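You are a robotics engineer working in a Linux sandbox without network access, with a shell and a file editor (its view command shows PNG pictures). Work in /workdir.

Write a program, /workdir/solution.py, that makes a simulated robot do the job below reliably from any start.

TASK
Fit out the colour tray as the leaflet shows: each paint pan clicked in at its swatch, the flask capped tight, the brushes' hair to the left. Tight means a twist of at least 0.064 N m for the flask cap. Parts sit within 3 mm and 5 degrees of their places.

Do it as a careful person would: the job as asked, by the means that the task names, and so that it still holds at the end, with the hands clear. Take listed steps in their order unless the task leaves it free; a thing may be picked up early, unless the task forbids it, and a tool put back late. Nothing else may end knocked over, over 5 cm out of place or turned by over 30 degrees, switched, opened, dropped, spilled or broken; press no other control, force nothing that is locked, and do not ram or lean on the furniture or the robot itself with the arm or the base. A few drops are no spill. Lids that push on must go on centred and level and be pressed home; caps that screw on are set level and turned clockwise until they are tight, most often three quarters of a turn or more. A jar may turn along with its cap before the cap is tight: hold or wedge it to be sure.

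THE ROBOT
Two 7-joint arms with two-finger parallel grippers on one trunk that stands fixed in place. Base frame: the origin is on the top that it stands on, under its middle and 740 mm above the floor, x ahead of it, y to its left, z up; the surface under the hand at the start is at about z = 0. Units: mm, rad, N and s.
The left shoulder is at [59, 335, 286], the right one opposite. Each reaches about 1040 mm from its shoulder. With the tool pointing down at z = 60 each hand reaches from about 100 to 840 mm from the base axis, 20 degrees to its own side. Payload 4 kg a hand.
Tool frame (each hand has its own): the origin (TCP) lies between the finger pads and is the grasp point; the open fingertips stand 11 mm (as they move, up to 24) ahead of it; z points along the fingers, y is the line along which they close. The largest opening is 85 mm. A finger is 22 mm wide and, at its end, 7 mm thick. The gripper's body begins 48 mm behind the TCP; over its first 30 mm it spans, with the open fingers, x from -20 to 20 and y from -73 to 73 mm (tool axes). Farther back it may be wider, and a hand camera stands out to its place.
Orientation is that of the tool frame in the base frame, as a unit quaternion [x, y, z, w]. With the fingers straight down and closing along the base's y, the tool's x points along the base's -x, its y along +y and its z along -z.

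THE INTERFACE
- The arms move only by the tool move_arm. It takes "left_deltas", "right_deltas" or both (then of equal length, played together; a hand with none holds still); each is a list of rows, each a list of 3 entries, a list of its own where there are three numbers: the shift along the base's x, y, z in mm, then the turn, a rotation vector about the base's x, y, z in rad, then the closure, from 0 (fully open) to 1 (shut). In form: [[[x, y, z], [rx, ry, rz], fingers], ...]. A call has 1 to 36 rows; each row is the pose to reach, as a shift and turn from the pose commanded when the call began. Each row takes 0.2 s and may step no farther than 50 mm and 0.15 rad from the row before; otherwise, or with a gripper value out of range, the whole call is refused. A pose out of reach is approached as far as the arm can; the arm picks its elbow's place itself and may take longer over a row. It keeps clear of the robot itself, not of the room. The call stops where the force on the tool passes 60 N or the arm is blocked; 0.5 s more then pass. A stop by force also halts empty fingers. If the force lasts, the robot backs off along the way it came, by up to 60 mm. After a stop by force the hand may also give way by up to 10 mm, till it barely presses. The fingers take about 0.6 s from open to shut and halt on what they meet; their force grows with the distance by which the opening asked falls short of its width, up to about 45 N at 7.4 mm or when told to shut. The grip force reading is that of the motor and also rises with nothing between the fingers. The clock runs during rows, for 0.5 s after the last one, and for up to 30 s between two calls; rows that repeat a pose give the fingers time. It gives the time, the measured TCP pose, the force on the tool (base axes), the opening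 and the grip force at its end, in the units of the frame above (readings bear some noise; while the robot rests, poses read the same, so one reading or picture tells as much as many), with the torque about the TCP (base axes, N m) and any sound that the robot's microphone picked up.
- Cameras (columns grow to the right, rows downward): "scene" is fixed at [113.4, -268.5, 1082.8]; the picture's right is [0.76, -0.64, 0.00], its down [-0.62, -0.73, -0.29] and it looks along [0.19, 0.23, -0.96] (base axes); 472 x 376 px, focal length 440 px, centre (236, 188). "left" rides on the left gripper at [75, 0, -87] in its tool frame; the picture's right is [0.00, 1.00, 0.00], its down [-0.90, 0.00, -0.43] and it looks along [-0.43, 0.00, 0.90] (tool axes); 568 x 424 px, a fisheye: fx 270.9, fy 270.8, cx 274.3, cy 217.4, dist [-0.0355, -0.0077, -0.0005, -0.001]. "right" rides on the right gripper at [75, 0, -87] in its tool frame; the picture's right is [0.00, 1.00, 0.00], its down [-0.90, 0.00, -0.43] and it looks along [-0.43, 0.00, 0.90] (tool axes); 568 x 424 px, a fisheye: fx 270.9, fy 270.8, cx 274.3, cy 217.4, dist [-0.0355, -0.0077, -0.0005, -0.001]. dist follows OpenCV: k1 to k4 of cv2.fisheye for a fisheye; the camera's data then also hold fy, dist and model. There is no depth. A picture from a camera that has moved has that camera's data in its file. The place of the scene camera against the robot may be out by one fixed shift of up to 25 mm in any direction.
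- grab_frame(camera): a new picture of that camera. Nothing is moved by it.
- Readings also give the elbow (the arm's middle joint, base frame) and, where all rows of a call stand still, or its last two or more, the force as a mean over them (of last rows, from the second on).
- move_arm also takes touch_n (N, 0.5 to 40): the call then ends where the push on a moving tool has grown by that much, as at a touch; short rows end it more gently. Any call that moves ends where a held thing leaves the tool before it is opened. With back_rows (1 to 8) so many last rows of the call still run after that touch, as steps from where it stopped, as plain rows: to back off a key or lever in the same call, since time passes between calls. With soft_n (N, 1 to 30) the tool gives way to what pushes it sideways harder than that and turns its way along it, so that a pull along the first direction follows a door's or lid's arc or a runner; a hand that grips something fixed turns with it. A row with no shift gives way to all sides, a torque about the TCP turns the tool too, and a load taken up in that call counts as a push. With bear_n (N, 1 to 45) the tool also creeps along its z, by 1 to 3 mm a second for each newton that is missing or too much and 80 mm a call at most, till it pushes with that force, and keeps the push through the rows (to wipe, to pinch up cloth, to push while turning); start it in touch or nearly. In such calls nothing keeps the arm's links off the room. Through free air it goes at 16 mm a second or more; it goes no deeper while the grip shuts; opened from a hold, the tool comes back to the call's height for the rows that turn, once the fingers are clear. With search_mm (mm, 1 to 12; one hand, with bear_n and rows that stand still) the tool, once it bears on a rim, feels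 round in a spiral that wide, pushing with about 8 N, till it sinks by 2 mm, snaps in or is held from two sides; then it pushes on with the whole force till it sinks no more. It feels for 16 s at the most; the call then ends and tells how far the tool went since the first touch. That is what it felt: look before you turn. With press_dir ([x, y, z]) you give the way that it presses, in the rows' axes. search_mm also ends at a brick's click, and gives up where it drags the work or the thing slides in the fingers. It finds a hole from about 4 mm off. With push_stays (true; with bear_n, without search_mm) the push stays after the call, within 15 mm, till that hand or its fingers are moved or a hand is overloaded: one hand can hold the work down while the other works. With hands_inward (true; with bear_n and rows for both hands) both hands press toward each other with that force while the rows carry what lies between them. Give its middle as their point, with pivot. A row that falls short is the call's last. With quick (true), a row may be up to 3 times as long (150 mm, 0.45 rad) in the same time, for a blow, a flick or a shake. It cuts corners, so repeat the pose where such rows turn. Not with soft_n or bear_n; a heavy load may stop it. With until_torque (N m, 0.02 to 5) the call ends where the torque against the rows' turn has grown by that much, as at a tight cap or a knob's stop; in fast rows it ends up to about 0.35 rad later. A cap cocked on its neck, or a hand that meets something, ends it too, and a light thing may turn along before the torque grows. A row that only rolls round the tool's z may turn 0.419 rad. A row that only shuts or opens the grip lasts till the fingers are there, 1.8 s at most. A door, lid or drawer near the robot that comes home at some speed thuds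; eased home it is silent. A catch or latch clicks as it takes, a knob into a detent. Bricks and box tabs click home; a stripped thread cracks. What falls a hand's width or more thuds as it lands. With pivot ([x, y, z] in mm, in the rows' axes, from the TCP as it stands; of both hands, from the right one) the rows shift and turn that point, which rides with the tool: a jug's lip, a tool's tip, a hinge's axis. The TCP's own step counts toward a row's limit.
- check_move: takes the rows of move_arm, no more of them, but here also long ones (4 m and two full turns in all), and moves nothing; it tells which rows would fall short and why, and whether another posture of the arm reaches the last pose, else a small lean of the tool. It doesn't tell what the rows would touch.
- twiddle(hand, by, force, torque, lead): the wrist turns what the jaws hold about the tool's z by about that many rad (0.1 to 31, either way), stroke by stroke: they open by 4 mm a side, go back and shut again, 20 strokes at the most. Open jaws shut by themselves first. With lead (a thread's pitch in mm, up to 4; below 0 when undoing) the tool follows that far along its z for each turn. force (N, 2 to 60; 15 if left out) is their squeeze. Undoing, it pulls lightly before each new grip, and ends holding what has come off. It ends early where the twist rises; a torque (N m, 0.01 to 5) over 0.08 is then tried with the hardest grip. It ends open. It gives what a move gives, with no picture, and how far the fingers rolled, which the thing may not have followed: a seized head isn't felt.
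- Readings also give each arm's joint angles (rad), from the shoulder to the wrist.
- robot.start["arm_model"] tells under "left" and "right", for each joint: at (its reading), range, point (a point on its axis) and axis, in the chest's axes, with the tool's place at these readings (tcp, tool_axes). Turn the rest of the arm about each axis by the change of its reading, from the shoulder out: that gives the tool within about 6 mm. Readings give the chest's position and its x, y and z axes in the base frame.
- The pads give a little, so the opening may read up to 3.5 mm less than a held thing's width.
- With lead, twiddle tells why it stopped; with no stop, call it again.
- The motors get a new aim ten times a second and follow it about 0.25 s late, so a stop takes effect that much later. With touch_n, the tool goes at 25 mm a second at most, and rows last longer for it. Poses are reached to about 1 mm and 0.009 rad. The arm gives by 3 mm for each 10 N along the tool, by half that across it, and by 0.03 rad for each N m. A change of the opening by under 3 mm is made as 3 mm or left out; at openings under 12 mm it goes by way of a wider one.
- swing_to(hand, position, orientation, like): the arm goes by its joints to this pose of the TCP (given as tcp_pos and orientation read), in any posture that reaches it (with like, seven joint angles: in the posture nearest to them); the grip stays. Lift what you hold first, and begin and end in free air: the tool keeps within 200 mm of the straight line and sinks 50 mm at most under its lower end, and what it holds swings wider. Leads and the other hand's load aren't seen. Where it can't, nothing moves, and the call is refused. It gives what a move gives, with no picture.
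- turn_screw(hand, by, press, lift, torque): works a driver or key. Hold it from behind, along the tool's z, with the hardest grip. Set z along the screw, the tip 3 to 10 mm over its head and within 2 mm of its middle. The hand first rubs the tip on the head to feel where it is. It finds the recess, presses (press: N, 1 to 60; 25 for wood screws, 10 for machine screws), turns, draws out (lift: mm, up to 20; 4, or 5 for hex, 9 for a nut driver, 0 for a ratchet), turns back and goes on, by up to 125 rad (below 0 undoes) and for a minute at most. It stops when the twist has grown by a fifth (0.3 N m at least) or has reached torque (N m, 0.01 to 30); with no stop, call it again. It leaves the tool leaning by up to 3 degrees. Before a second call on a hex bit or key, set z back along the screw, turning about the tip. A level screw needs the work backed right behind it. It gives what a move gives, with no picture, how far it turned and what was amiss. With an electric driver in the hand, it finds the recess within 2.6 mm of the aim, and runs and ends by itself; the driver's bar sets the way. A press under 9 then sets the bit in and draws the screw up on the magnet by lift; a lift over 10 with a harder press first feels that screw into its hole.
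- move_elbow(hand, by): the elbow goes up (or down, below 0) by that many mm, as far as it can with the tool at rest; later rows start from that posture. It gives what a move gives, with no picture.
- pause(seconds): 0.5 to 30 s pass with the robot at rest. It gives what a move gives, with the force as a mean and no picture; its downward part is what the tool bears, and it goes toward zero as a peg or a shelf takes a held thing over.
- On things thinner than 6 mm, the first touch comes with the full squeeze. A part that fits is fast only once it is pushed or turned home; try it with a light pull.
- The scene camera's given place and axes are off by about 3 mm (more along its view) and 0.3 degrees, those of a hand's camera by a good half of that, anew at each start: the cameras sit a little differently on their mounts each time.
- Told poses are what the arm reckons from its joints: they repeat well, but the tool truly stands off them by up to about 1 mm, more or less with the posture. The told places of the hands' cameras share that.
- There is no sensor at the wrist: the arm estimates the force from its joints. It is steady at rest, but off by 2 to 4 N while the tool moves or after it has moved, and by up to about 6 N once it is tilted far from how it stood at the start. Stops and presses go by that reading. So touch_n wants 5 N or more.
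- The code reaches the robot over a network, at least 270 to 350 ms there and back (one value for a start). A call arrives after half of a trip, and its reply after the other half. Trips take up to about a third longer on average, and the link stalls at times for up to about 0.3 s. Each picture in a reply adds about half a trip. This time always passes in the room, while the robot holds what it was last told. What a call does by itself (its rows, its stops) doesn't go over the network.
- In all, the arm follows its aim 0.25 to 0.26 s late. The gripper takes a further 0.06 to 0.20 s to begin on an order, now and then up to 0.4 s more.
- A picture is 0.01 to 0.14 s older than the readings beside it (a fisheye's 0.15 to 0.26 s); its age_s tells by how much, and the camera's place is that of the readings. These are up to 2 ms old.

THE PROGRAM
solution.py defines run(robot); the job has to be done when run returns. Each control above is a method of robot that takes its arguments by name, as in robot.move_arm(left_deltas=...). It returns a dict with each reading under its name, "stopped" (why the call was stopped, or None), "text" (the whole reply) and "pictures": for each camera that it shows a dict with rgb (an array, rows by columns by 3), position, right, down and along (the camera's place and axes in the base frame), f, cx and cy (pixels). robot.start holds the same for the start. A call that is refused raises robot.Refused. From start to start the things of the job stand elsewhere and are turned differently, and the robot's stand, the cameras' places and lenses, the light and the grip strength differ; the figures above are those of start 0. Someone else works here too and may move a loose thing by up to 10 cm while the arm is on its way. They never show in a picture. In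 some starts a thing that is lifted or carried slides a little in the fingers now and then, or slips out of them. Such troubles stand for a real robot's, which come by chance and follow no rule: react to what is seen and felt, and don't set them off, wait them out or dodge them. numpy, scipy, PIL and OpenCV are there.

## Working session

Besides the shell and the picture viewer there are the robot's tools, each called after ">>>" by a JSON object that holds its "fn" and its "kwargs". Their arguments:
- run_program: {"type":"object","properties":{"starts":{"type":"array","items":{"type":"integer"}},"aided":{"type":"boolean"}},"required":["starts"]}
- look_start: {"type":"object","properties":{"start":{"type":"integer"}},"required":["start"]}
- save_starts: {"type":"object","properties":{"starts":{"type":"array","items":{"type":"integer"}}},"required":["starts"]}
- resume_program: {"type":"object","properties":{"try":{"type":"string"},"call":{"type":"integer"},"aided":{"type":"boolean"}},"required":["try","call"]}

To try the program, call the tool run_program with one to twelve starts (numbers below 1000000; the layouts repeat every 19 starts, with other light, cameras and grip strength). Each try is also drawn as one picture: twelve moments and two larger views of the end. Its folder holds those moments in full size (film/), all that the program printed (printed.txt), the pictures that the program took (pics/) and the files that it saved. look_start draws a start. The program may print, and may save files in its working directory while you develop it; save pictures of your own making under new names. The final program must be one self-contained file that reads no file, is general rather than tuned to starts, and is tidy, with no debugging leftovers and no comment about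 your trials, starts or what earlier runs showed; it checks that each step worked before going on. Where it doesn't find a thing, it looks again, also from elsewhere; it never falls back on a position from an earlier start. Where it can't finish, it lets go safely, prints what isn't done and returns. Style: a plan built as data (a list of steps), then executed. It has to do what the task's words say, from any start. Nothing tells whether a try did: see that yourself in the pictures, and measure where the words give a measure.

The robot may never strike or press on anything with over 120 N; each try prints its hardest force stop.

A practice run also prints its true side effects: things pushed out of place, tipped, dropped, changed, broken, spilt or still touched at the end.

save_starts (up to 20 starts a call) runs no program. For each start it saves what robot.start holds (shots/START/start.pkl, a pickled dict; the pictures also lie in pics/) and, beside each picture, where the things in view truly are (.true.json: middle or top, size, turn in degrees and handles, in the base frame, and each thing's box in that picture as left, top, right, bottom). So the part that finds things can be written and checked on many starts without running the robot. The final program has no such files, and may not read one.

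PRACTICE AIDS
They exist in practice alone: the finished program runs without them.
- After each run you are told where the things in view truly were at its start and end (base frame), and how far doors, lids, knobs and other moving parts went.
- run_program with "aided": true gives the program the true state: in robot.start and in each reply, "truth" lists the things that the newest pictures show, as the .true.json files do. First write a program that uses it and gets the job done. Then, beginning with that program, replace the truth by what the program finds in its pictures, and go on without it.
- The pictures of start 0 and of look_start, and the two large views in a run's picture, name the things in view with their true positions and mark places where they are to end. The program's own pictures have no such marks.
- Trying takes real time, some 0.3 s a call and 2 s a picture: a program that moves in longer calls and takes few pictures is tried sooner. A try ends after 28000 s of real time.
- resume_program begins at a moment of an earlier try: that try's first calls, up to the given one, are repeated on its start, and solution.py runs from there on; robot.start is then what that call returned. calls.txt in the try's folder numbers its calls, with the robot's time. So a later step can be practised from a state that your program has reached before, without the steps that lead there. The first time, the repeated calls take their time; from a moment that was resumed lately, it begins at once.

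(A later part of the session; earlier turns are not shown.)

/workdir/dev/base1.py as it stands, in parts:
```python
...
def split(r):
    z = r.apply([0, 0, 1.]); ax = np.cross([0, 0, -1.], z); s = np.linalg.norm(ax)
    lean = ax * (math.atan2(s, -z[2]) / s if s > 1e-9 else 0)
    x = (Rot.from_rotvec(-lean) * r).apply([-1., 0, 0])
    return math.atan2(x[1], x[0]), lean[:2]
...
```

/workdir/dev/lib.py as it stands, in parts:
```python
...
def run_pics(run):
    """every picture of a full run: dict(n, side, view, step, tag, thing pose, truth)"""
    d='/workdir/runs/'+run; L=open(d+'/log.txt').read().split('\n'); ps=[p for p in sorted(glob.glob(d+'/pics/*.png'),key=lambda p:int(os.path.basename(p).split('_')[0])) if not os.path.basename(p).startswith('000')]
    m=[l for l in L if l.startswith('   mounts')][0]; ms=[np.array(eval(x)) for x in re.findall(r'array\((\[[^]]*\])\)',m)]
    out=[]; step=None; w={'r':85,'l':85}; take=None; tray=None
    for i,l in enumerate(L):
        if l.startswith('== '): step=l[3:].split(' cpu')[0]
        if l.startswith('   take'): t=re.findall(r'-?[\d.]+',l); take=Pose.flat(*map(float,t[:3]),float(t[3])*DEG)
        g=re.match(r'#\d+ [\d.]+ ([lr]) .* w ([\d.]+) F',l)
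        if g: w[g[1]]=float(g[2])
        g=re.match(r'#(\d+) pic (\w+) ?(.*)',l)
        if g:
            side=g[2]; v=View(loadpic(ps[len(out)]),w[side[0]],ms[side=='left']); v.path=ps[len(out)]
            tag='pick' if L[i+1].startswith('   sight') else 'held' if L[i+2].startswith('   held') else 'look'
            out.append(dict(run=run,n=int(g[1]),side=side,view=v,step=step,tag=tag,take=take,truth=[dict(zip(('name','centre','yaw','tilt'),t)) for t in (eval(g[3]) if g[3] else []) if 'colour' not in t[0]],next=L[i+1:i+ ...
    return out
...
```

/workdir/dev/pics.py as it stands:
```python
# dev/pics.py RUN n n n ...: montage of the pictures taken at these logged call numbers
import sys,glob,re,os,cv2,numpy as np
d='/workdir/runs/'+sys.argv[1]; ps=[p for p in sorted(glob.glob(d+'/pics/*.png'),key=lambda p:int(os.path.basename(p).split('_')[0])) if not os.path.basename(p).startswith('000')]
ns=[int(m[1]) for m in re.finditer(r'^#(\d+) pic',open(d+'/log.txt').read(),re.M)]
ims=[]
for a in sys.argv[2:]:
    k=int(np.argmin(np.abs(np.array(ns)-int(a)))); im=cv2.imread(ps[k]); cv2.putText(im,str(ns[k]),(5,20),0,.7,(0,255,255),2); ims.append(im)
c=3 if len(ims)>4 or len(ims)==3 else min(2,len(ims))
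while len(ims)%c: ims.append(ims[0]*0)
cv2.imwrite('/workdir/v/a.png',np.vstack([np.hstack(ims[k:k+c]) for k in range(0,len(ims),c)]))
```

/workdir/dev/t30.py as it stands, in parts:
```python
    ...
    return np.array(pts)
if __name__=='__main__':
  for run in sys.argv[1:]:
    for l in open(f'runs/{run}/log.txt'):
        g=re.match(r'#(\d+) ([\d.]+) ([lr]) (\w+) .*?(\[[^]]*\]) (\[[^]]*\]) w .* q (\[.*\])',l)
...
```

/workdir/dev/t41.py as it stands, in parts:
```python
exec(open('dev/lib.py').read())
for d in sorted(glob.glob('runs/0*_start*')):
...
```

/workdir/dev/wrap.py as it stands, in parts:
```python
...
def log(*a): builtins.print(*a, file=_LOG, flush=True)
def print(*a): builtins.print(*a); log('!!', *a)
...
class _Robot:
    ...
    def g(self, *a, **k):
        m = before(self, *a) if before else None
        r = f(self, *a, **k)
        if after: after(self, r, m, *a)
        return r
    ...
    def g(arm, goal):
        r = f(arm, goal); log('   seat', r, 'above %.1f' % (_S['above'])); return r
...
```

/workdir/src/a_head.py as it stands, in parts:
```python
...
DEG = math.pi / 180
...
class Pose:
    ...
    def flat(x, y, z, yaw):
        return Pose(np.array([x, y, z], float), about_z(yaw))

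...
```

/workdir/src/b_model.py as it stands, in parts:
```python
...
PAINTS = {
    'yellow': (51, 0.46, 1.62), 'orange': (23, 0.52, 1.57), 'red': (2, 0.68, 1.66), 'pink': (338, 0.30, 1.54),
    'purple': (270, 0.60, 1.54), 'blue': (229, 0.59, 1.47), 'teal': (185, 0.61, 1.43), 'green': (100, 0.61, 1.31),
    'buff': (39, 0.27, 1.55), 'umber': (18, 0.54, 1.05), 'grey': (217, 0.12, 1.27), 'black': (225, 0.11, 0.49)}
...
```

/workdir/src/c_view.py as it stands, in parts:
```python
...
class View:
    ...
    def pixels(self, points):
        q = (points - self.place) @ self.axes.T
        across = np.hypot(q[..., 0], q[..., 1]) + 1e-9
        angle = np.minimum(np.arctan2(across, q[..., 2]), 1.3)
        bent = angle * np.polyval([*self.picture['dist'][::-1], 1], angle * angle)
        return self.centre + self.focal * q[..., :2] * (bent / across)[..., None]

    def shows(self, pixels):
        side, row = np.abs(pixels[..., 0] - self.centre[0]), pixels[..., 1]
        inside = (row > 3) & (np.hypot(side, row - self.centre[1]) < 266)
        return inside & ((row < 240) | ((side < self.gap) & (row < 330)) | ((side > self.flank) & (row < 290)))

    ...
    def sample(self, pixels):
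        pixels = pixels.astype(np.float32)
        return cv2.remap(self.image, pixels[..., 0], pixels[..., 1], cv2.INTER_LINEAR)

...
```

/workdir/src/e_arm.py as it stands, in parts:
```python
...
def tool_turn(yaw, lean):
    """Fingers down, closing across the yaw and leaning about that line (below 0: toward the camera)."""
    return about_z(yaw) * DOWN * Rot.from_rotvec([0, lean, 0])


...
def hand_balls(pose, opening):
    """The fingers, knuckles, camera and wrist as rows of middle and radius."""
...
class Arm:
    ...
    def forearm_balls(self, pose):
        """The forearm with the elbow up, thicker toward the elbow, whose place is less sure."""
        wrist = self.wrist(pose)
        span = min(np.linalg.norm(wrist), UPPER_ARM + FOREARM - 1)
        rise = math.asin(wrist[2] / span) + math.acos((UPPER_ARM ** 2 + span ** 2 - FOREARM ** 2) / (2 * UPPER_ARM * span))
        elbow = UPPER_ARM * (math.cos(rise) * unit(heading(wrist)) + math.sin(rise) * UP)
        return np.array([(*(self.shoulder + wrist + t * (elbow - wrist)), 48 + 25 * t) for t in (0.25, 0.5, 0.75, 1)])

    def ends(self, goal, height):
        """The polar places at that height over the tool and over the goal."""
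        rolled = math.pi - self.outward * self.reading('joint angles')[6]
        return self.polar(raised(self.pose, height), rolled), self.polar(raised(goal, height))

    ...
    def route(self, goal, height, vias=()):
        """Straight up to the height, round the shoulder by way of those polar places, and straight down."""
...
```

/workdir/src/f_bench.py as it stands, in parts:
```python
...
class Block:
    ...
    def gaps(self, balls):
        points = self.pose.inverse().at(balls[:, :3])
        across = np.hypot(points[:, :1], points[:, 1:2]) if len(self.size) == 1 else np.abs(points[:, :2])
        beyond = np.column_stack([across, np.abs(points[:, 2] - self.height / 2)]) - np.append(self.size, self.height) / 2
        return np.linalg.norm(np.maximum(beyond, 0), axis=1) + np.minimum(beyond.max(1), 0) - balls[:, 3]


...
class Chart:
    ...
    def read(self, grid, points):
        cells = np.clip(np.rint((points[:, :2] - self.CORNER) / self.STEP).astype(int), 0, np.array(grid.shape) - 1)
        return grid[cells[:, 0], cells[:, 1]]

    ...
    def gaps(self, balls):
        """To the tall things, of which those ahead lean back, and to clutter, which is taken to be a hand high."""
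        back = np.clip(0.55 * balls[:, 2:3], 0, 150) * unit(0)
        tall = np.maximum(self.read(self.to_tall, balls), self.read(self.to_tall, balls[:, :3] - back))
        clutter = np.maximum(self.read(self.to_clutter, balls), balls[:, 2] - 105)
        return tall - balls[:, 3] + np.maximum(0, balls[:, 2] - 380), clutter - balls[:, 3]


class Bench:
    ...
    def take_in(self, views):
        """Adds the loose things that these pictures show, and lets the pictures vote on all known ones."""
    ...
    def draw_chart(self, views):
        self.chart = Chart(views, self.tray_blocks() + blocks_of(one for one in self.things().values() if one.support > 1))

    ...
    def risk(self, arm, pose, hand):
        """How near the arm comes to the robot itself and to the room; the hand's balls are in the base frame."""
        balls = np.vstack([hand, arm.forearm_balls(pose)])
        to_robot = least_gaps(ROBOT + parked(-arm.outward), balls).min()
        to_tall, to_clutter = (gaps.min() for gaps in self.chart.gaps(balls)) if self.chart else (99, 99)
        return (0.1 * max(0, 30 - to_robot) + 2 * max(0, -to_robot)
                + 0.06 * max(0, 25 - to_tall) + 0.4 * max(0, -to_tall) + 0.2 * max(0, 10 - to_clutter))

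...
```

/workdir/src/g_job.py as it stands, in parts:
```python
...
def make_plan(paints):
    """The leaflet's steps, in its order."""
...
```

```bash
cd /workdir; cat > dev/t43.py <<'E'
exec(open('dev/lib.py').read())
def bench_of(run):
    P=[p for p in run_pics(run) if p['step'] is None]; vs=[p['view'] for p in P]
    m=[l for l in open(f'runs/{run}/log.txt') if l.startswith('   mounts')][0]; t=re.findall(r'-?[\d.]+',m.split(')]')[-1])
    B=Bench(); B.tray=Pose.flat(float(t[0]),float(t[1]),0,float(t[3])*DEG); B.plan=make_plan(list(PAINTS)); B.take_in(vs); B.draw_chart(vs); return B,vs
def chart_pic(B,vs,name=''):
    C=B.chart
    x,y=np.meshgrid(np.arange(-400,900,5.),np.arange(-900,900,5.),indexing='ij'); P=np.dstack([x,y,0*x]); rgb=0; W=1e-9
    for v in vs: px=v.pixels(P); d=np.linalg.norm(P-v.place,axis=2); w=v.shows(px)*(300/d)**4; rgb=rgb+w[...,None]*v.sample(px)/v.grey; W=W+w
    a=np.clip(rgb/W[...,None]*130,0,255).astype(np.uint8)[...,::-1].copy()
    for m,c in ((C.to_clutter>0,(0,255,0)),(C.to_tall>0,(0,0,255))): cv2.drawContours(a,cv2.findContours(m.astype(np.uint8),cv2.RETR_LIST,cv2.CHAIN_APPROX_NONE)[0],-1,c,1)
    o=a[::-1,::-1][20:-30,20:-10].copy(); cv2.putText(o,name,(5,15),0,.5,(0,255,255),1); return o
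if __name__=='__main__':
    B,vs=bench_of('021_start29'); cv2.imwrite('v/b.png',cv2.resize(chart_pic(B,vs),None,fx=3,fy=3))
    class F: start={'right_tcp_pos':[532.4,-455.4,28.4],'right_orientation':tool_turn(-47.1*DEG,0).as_quat(),'right_joint angles':[0]*6+[156*DEG],'right_gripper_width':47.9}
    A=Arm(F,'right'); A.opening=40; goal=Pose(np.array([340,100,48.5]),tool_turn(30*DEG,0))
    a,b=A.ends(goal,75); print(a,b)
    for p in A.route(goal,75):
        h=hand_balls(p,48); print(p.place.astype(int),'%.1f'%B.risk(A,p,h),[int(g.min()) for g in B.chart.gaps(np.vstack([h,A.forearm_balls(p)]))])
E
python dev/t43.py
```

```text
[488.76  -0.26  75.     5.72   0.  ] [513.13   0.99  75.     5.81   0.  ]
[ 532 -455   75] 0.0 [80, 157]
[ 532 -455   75] 0.0 [80, 157]
[ 539 -428   75] 0.0 [67, 151]
[ 545 -401   75] 0.0 [46, 147]
[ 550 -373   74] 0.0 [28, 126]
[ 552 -345   75] 0.8 [11, 96]
[ 554 -317   75] 0.8 [11, 66]
[ 553 -289   75] 0.2 [21, 40]
[ 551 -261   75] 0.0 [26, 22]
[ 548 -232   75] 0.0 [34, 25]
[ 542 -205   75] 0.0 [39, 28]
[ 535 -177   75] 0.0 [42, 31]
[ 527 -150   75] 0.0 [43, 44]
[ 517 -123   74] 0.0 [46, 67]
[506 -97  75] 0.0 [60, 91]
[493 -71  75] 0.0 [72, 100]
[478 -46  75] 0.0 [89, 110]
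[462 -22  74] 0.0 [104, 122]
[445   0  75] 0.0 [126, 146]
[426  22  75] 0.0 [141, 171]
[406  43  74] 0.0 [162, 195]
[385  63  74] 0.0 [183, 200]
[363  82  75] 0.0 [206, 185]
[340 100  75] 0.0 [204, 165]
[340 100  75] 0.0 [204, 165]
[340 100  48] 0.0 [204, 165]
[340 100  48] 0.0 [204, 165]
```

View /workdir/v/b.png

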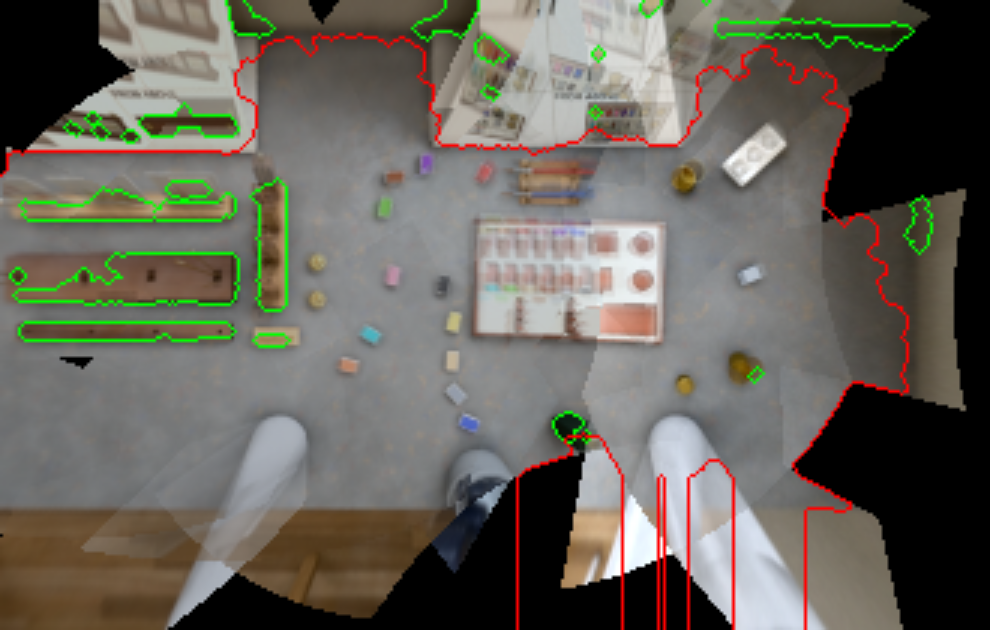

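```bash
cd /workdir && grep -n -B7 -A2 'grey pan: the fingers met' runs/021_start29/log.txt | cut -c1-230 | head -14; grep -B8 'did not arrive' runs/021_start22/log.txt | grep -v 'things\|check\|vias' | cut -c1-330; grep -B4 -A3 'Stopped' runs/021_start22/log.txt | cut -c1-330; python dev/pics.py 021_start29 999 
```

```text
1050-   seat True above -1.0
1051-== grey pan cpu 386
1052-   take [190.4 -36.4   0. ] 110.6 (19, 30) q0.95 28 right w 30 lean 0 direct
1053-#998 1661.5 r 8  [190.2 -36.6  64.9] [-69.5  -0.1] w 46.4 F [ 0.1 -0.2 -0.4] Mz 0.08   q [ 65  27   0 128   0  24  44]
1054-#999 pic right [('colour t', [322.0, -151.0, 17.0], -88.0, 0)]
1055-   sight ('[190.8 -35.7   0. ] 110.6', 'share 0.99', array([-9., -8., 16.]))
1056-#1000 1664.5 r 2 {'touch_n': 12} [191.5 -35.8  35. ] [-69.2  -0.1] w 46.8 F [-1.  -3.5  3.3] Mz -0.03 stopped in row 2 (right hand): touch  q [ 65  31   0 129   1  18  43]
1057:!! grey pan: the fingers met something on the way down
1058-#1001 1665.7 r 2  [190.7 -35.  109.7] [-69.2   0.1] w 46.4 F [-1.  -1.4 -1.8] Mz -0.11   q [ 64  20  -1 125   1  33  43]
1059-#1003 1667.4 r 3  [ 215.7 -100.6  168. ] [-69.1   3.8] w 85.2 F [-3.6  0.9 -0.4] Mz -0.12   q [ 49   6  -2 129  -4  42  62]
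#3057 pic right [('colour t', [345.0, -6.0, 17.0], -88.0, 0)]
#3059 5940.2 r 4  [ 538.4 -155.2  179.9] [-165.9   -5.1] w 85.1 F [-1.6  0.6 -1.3] Mz 0.11  ['stops so far: 2'] q [22 36  5 78 -3 69 -2]
#3060 pic right [('colour t', [345.0, -6.0, 17.0], -88.0, 0)]
   tray True share 0.98 seen 0.56 dz -0.8
   fallen 5 views at [561.4 -78.9 159.4] ('[603.1   0.2  56. ] 0.0', (11, 30), 19, '0.59', 'tilt 0')
   take [603.1   0.2  56. ] 0.0 (17, 36) q0.83R 4 right w 17 lean -16 staged
#3062 5959.6 r 14  [591.   -9.6 123.5] [ 89.2 -15.4] w 29.2 F [-31.8 -13.3  17.5] Mz -0.56  ['stops so far: 2'] q [ 35  48  22  72 -35  61 -94]
!! umber pan: the right hand did not arrive
--
#3091 pic right [('colour t', [345.0, -6.0, 17.0], -88.0, 0)]
#3093 6008.9 r 4  [ 607.9 -214.5  167.9] [-134.8    4.2] w 85.1 F [-1.3 -1.1 -0.4] Mz 0.04  ['stops so far: 2'] q [ 8 38 -3 78  0 60 34]
#3094 pic right [('colour t', [345.0, -6.0, 17.0], -88.0, 0)]
   tray True share 0.92 seen 0.77 dz -0.4
   fallen 5 views at [ 600.4 -109.   147.3] ('[601.3   7.5  53. ] 0.0', (11, 30), 19, '0.53', 'tilt 0')
   take [601.3   7.5  53. ] 0.0 (17, 36) q0.78R 4 right w 17 lean -16 staged
#3096 6029.3 r 18  [589.   -0.7 120.5] [ 89.1 -15.4] w 29.9 F [-30.9 -10.7  15.3] Mz -0.52  ['stops so far: 2'] q [ 36  48  23  72 -36  61 -94]
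!! umber pan: the right hand did not arrive
--
#3855 7604.7 r 7  [ 296.4 -231.7   75.9] [-88.4 -32.2] w 50.8 F [-1.1 -2.8  2.1] Mz 0.07  ['stops so far: 2'] q [ 79  41  44 125  -2  43  55]
#3856 pic right [('colour t', [342.0, -8.0, 17.0], -88.0, 0), ('brass di', [298.0, -240.0, 17.0], 2.0, 84), ('brass di', [407.0, -127.0, 28.0], -41.0, 0)]
   sight ('[ 297.2 -241.4    0. ] 93.7', 'share 0.67', array([ 40.,  38., -10.]))
#3857 7607.9 r 2 {'touch_n': 12} [ 296.7 -232.4   31.9] [-86.7 -31.9] w 50.8 F [-1.5 -1.5  2.3] Mz 0.27  ['stops so far: 2'] q [ 76  46  39 127  -5  34  56]
#3858 7609.8 r 1  [ 296.7 -232.3   32.1] [-86.6 -31.8] w 36.1 F [-1.3 -1.5  2.5] Mz 0.25  ['stops so far: 2'] q [ 76  46  39 127  -5  34  56]
#3860 7618.8 r 6  [ 339.  -229.2   99.8] [-96.7  -9.4] w 36.1 F [-2.2 -2.3  0.5] Mz 0.08  ['stops so far: 2'] q [ 57  25  39 127 -12  37  73]
#3861 7620.6 r 4  [ 388.4 -230.3   99.8] [-109.8   19.5] w 36.1 F [-0.4 -0.3 -1. ] Mz 0.02  ['stops so far: 2'] q [  9  22  11 132 -52  28 118]
#3862 7624.8 r 7  [ 410.  -227.2  107.9] [-112.9   33.9] w 36.1 F [ 0.4  1.6 -1. ] Mz 0.06 stopped in row 4 (right hand): the arm was blocked (upper arm on something outside) ['the right upper arm leant on something, up to 250 N', 'hardest press of base, trunk or arm so far: 242 N', 'stops so far: 3'] q [-49  38 -54 135  -9   5 
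!! front cup: the right hand did not arrive
--
!! Not done: pink pan (the fingers did not close on it)
!! Not done: purple pan (it was not found)
!! Not done: blue pan (no hand can take it)
!! Not done: teal pan (the fingers met something on the way down)
!! Not done: green pan (no hand can take it)
!! Not done: buff pan (the fingers did not close on it)
!! Not done: umber pan (no hand can take it)
!! Not done: black pan (no hand can take it)
!! Not done: front cup (the right hand did not arrive)
   vias [array([275.,   4., 123., 258.,  34.])]
#3874 check right hand would fall short: row 18, 19, 20, 21, 22 (row 18: joint 4 at its end (1 is at the shoulder); short by 68.0 mm and 0.942 rad; another posture of the arm reaches the last pose)
#3876 7646.6 r 12  [ 543.  -224.1   92.7] [-190.2   58.1] w 36.1 F [-2.  -0.5  0.9] Mz 0.16  ['hardest press of base, trunk or arm so far: 242 N', 'stops so far: 3'] q [  76   68   62  140 -174   42  107]
#3877 7647.8 r move_elbow0 {'hand': 'right', 'by': 150} [ 542.9 -224.1   92.5] [-190.3   58. ] w 36.1 F [-2.  -0.7  1.1] Mz 0.18  ['right hand out of reach, approached as far as the arm can: row 1', 'hardest press of base, trunk or arm so far: 242 N', 'stops so far: 3'] q [  76   67   62  140 -174   42  107]
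!! Stopped: row 4 steps farther than a row can; nothing moved
#3878 7652.2 r 2 {'touch_n': 6} [ 543.9 -225.1   23.1] [-190.4   58.3] w 36.1 F [-1.4 -0.8 -0.1] Mz 0.15 stopped in row 2 (right hand): touch ['hardest press of base, trunk or arm so far: 242 N', 'stops so far: 3'] q [  78   86   61  137 -175   46   90]
#3879 7653.7 r 1 {'touch_n': 12} [ 542.8 -224.3   21.8] [-190.5   58.2] w 36.1 F [-0.9  0.   1. ] Mz 0.04 stopped in row 1 (right hand): touch ['hardest press of base, trunk or arm so far: 242 N', 'stops so far: 3'] q [  79   87   61  137 -174   46   89]
#3880 7655.2 r 2  [ 542.8 -225.    57. ] [-190.5   58.1] w 46.7 F [-2.1 -1.6 -0.9] Mz 0.18  ['hardest press of base, trunk or arm so far: 242 N', 'stops so far: 3'] q [  80   83   68  139 -166   46   86]
```

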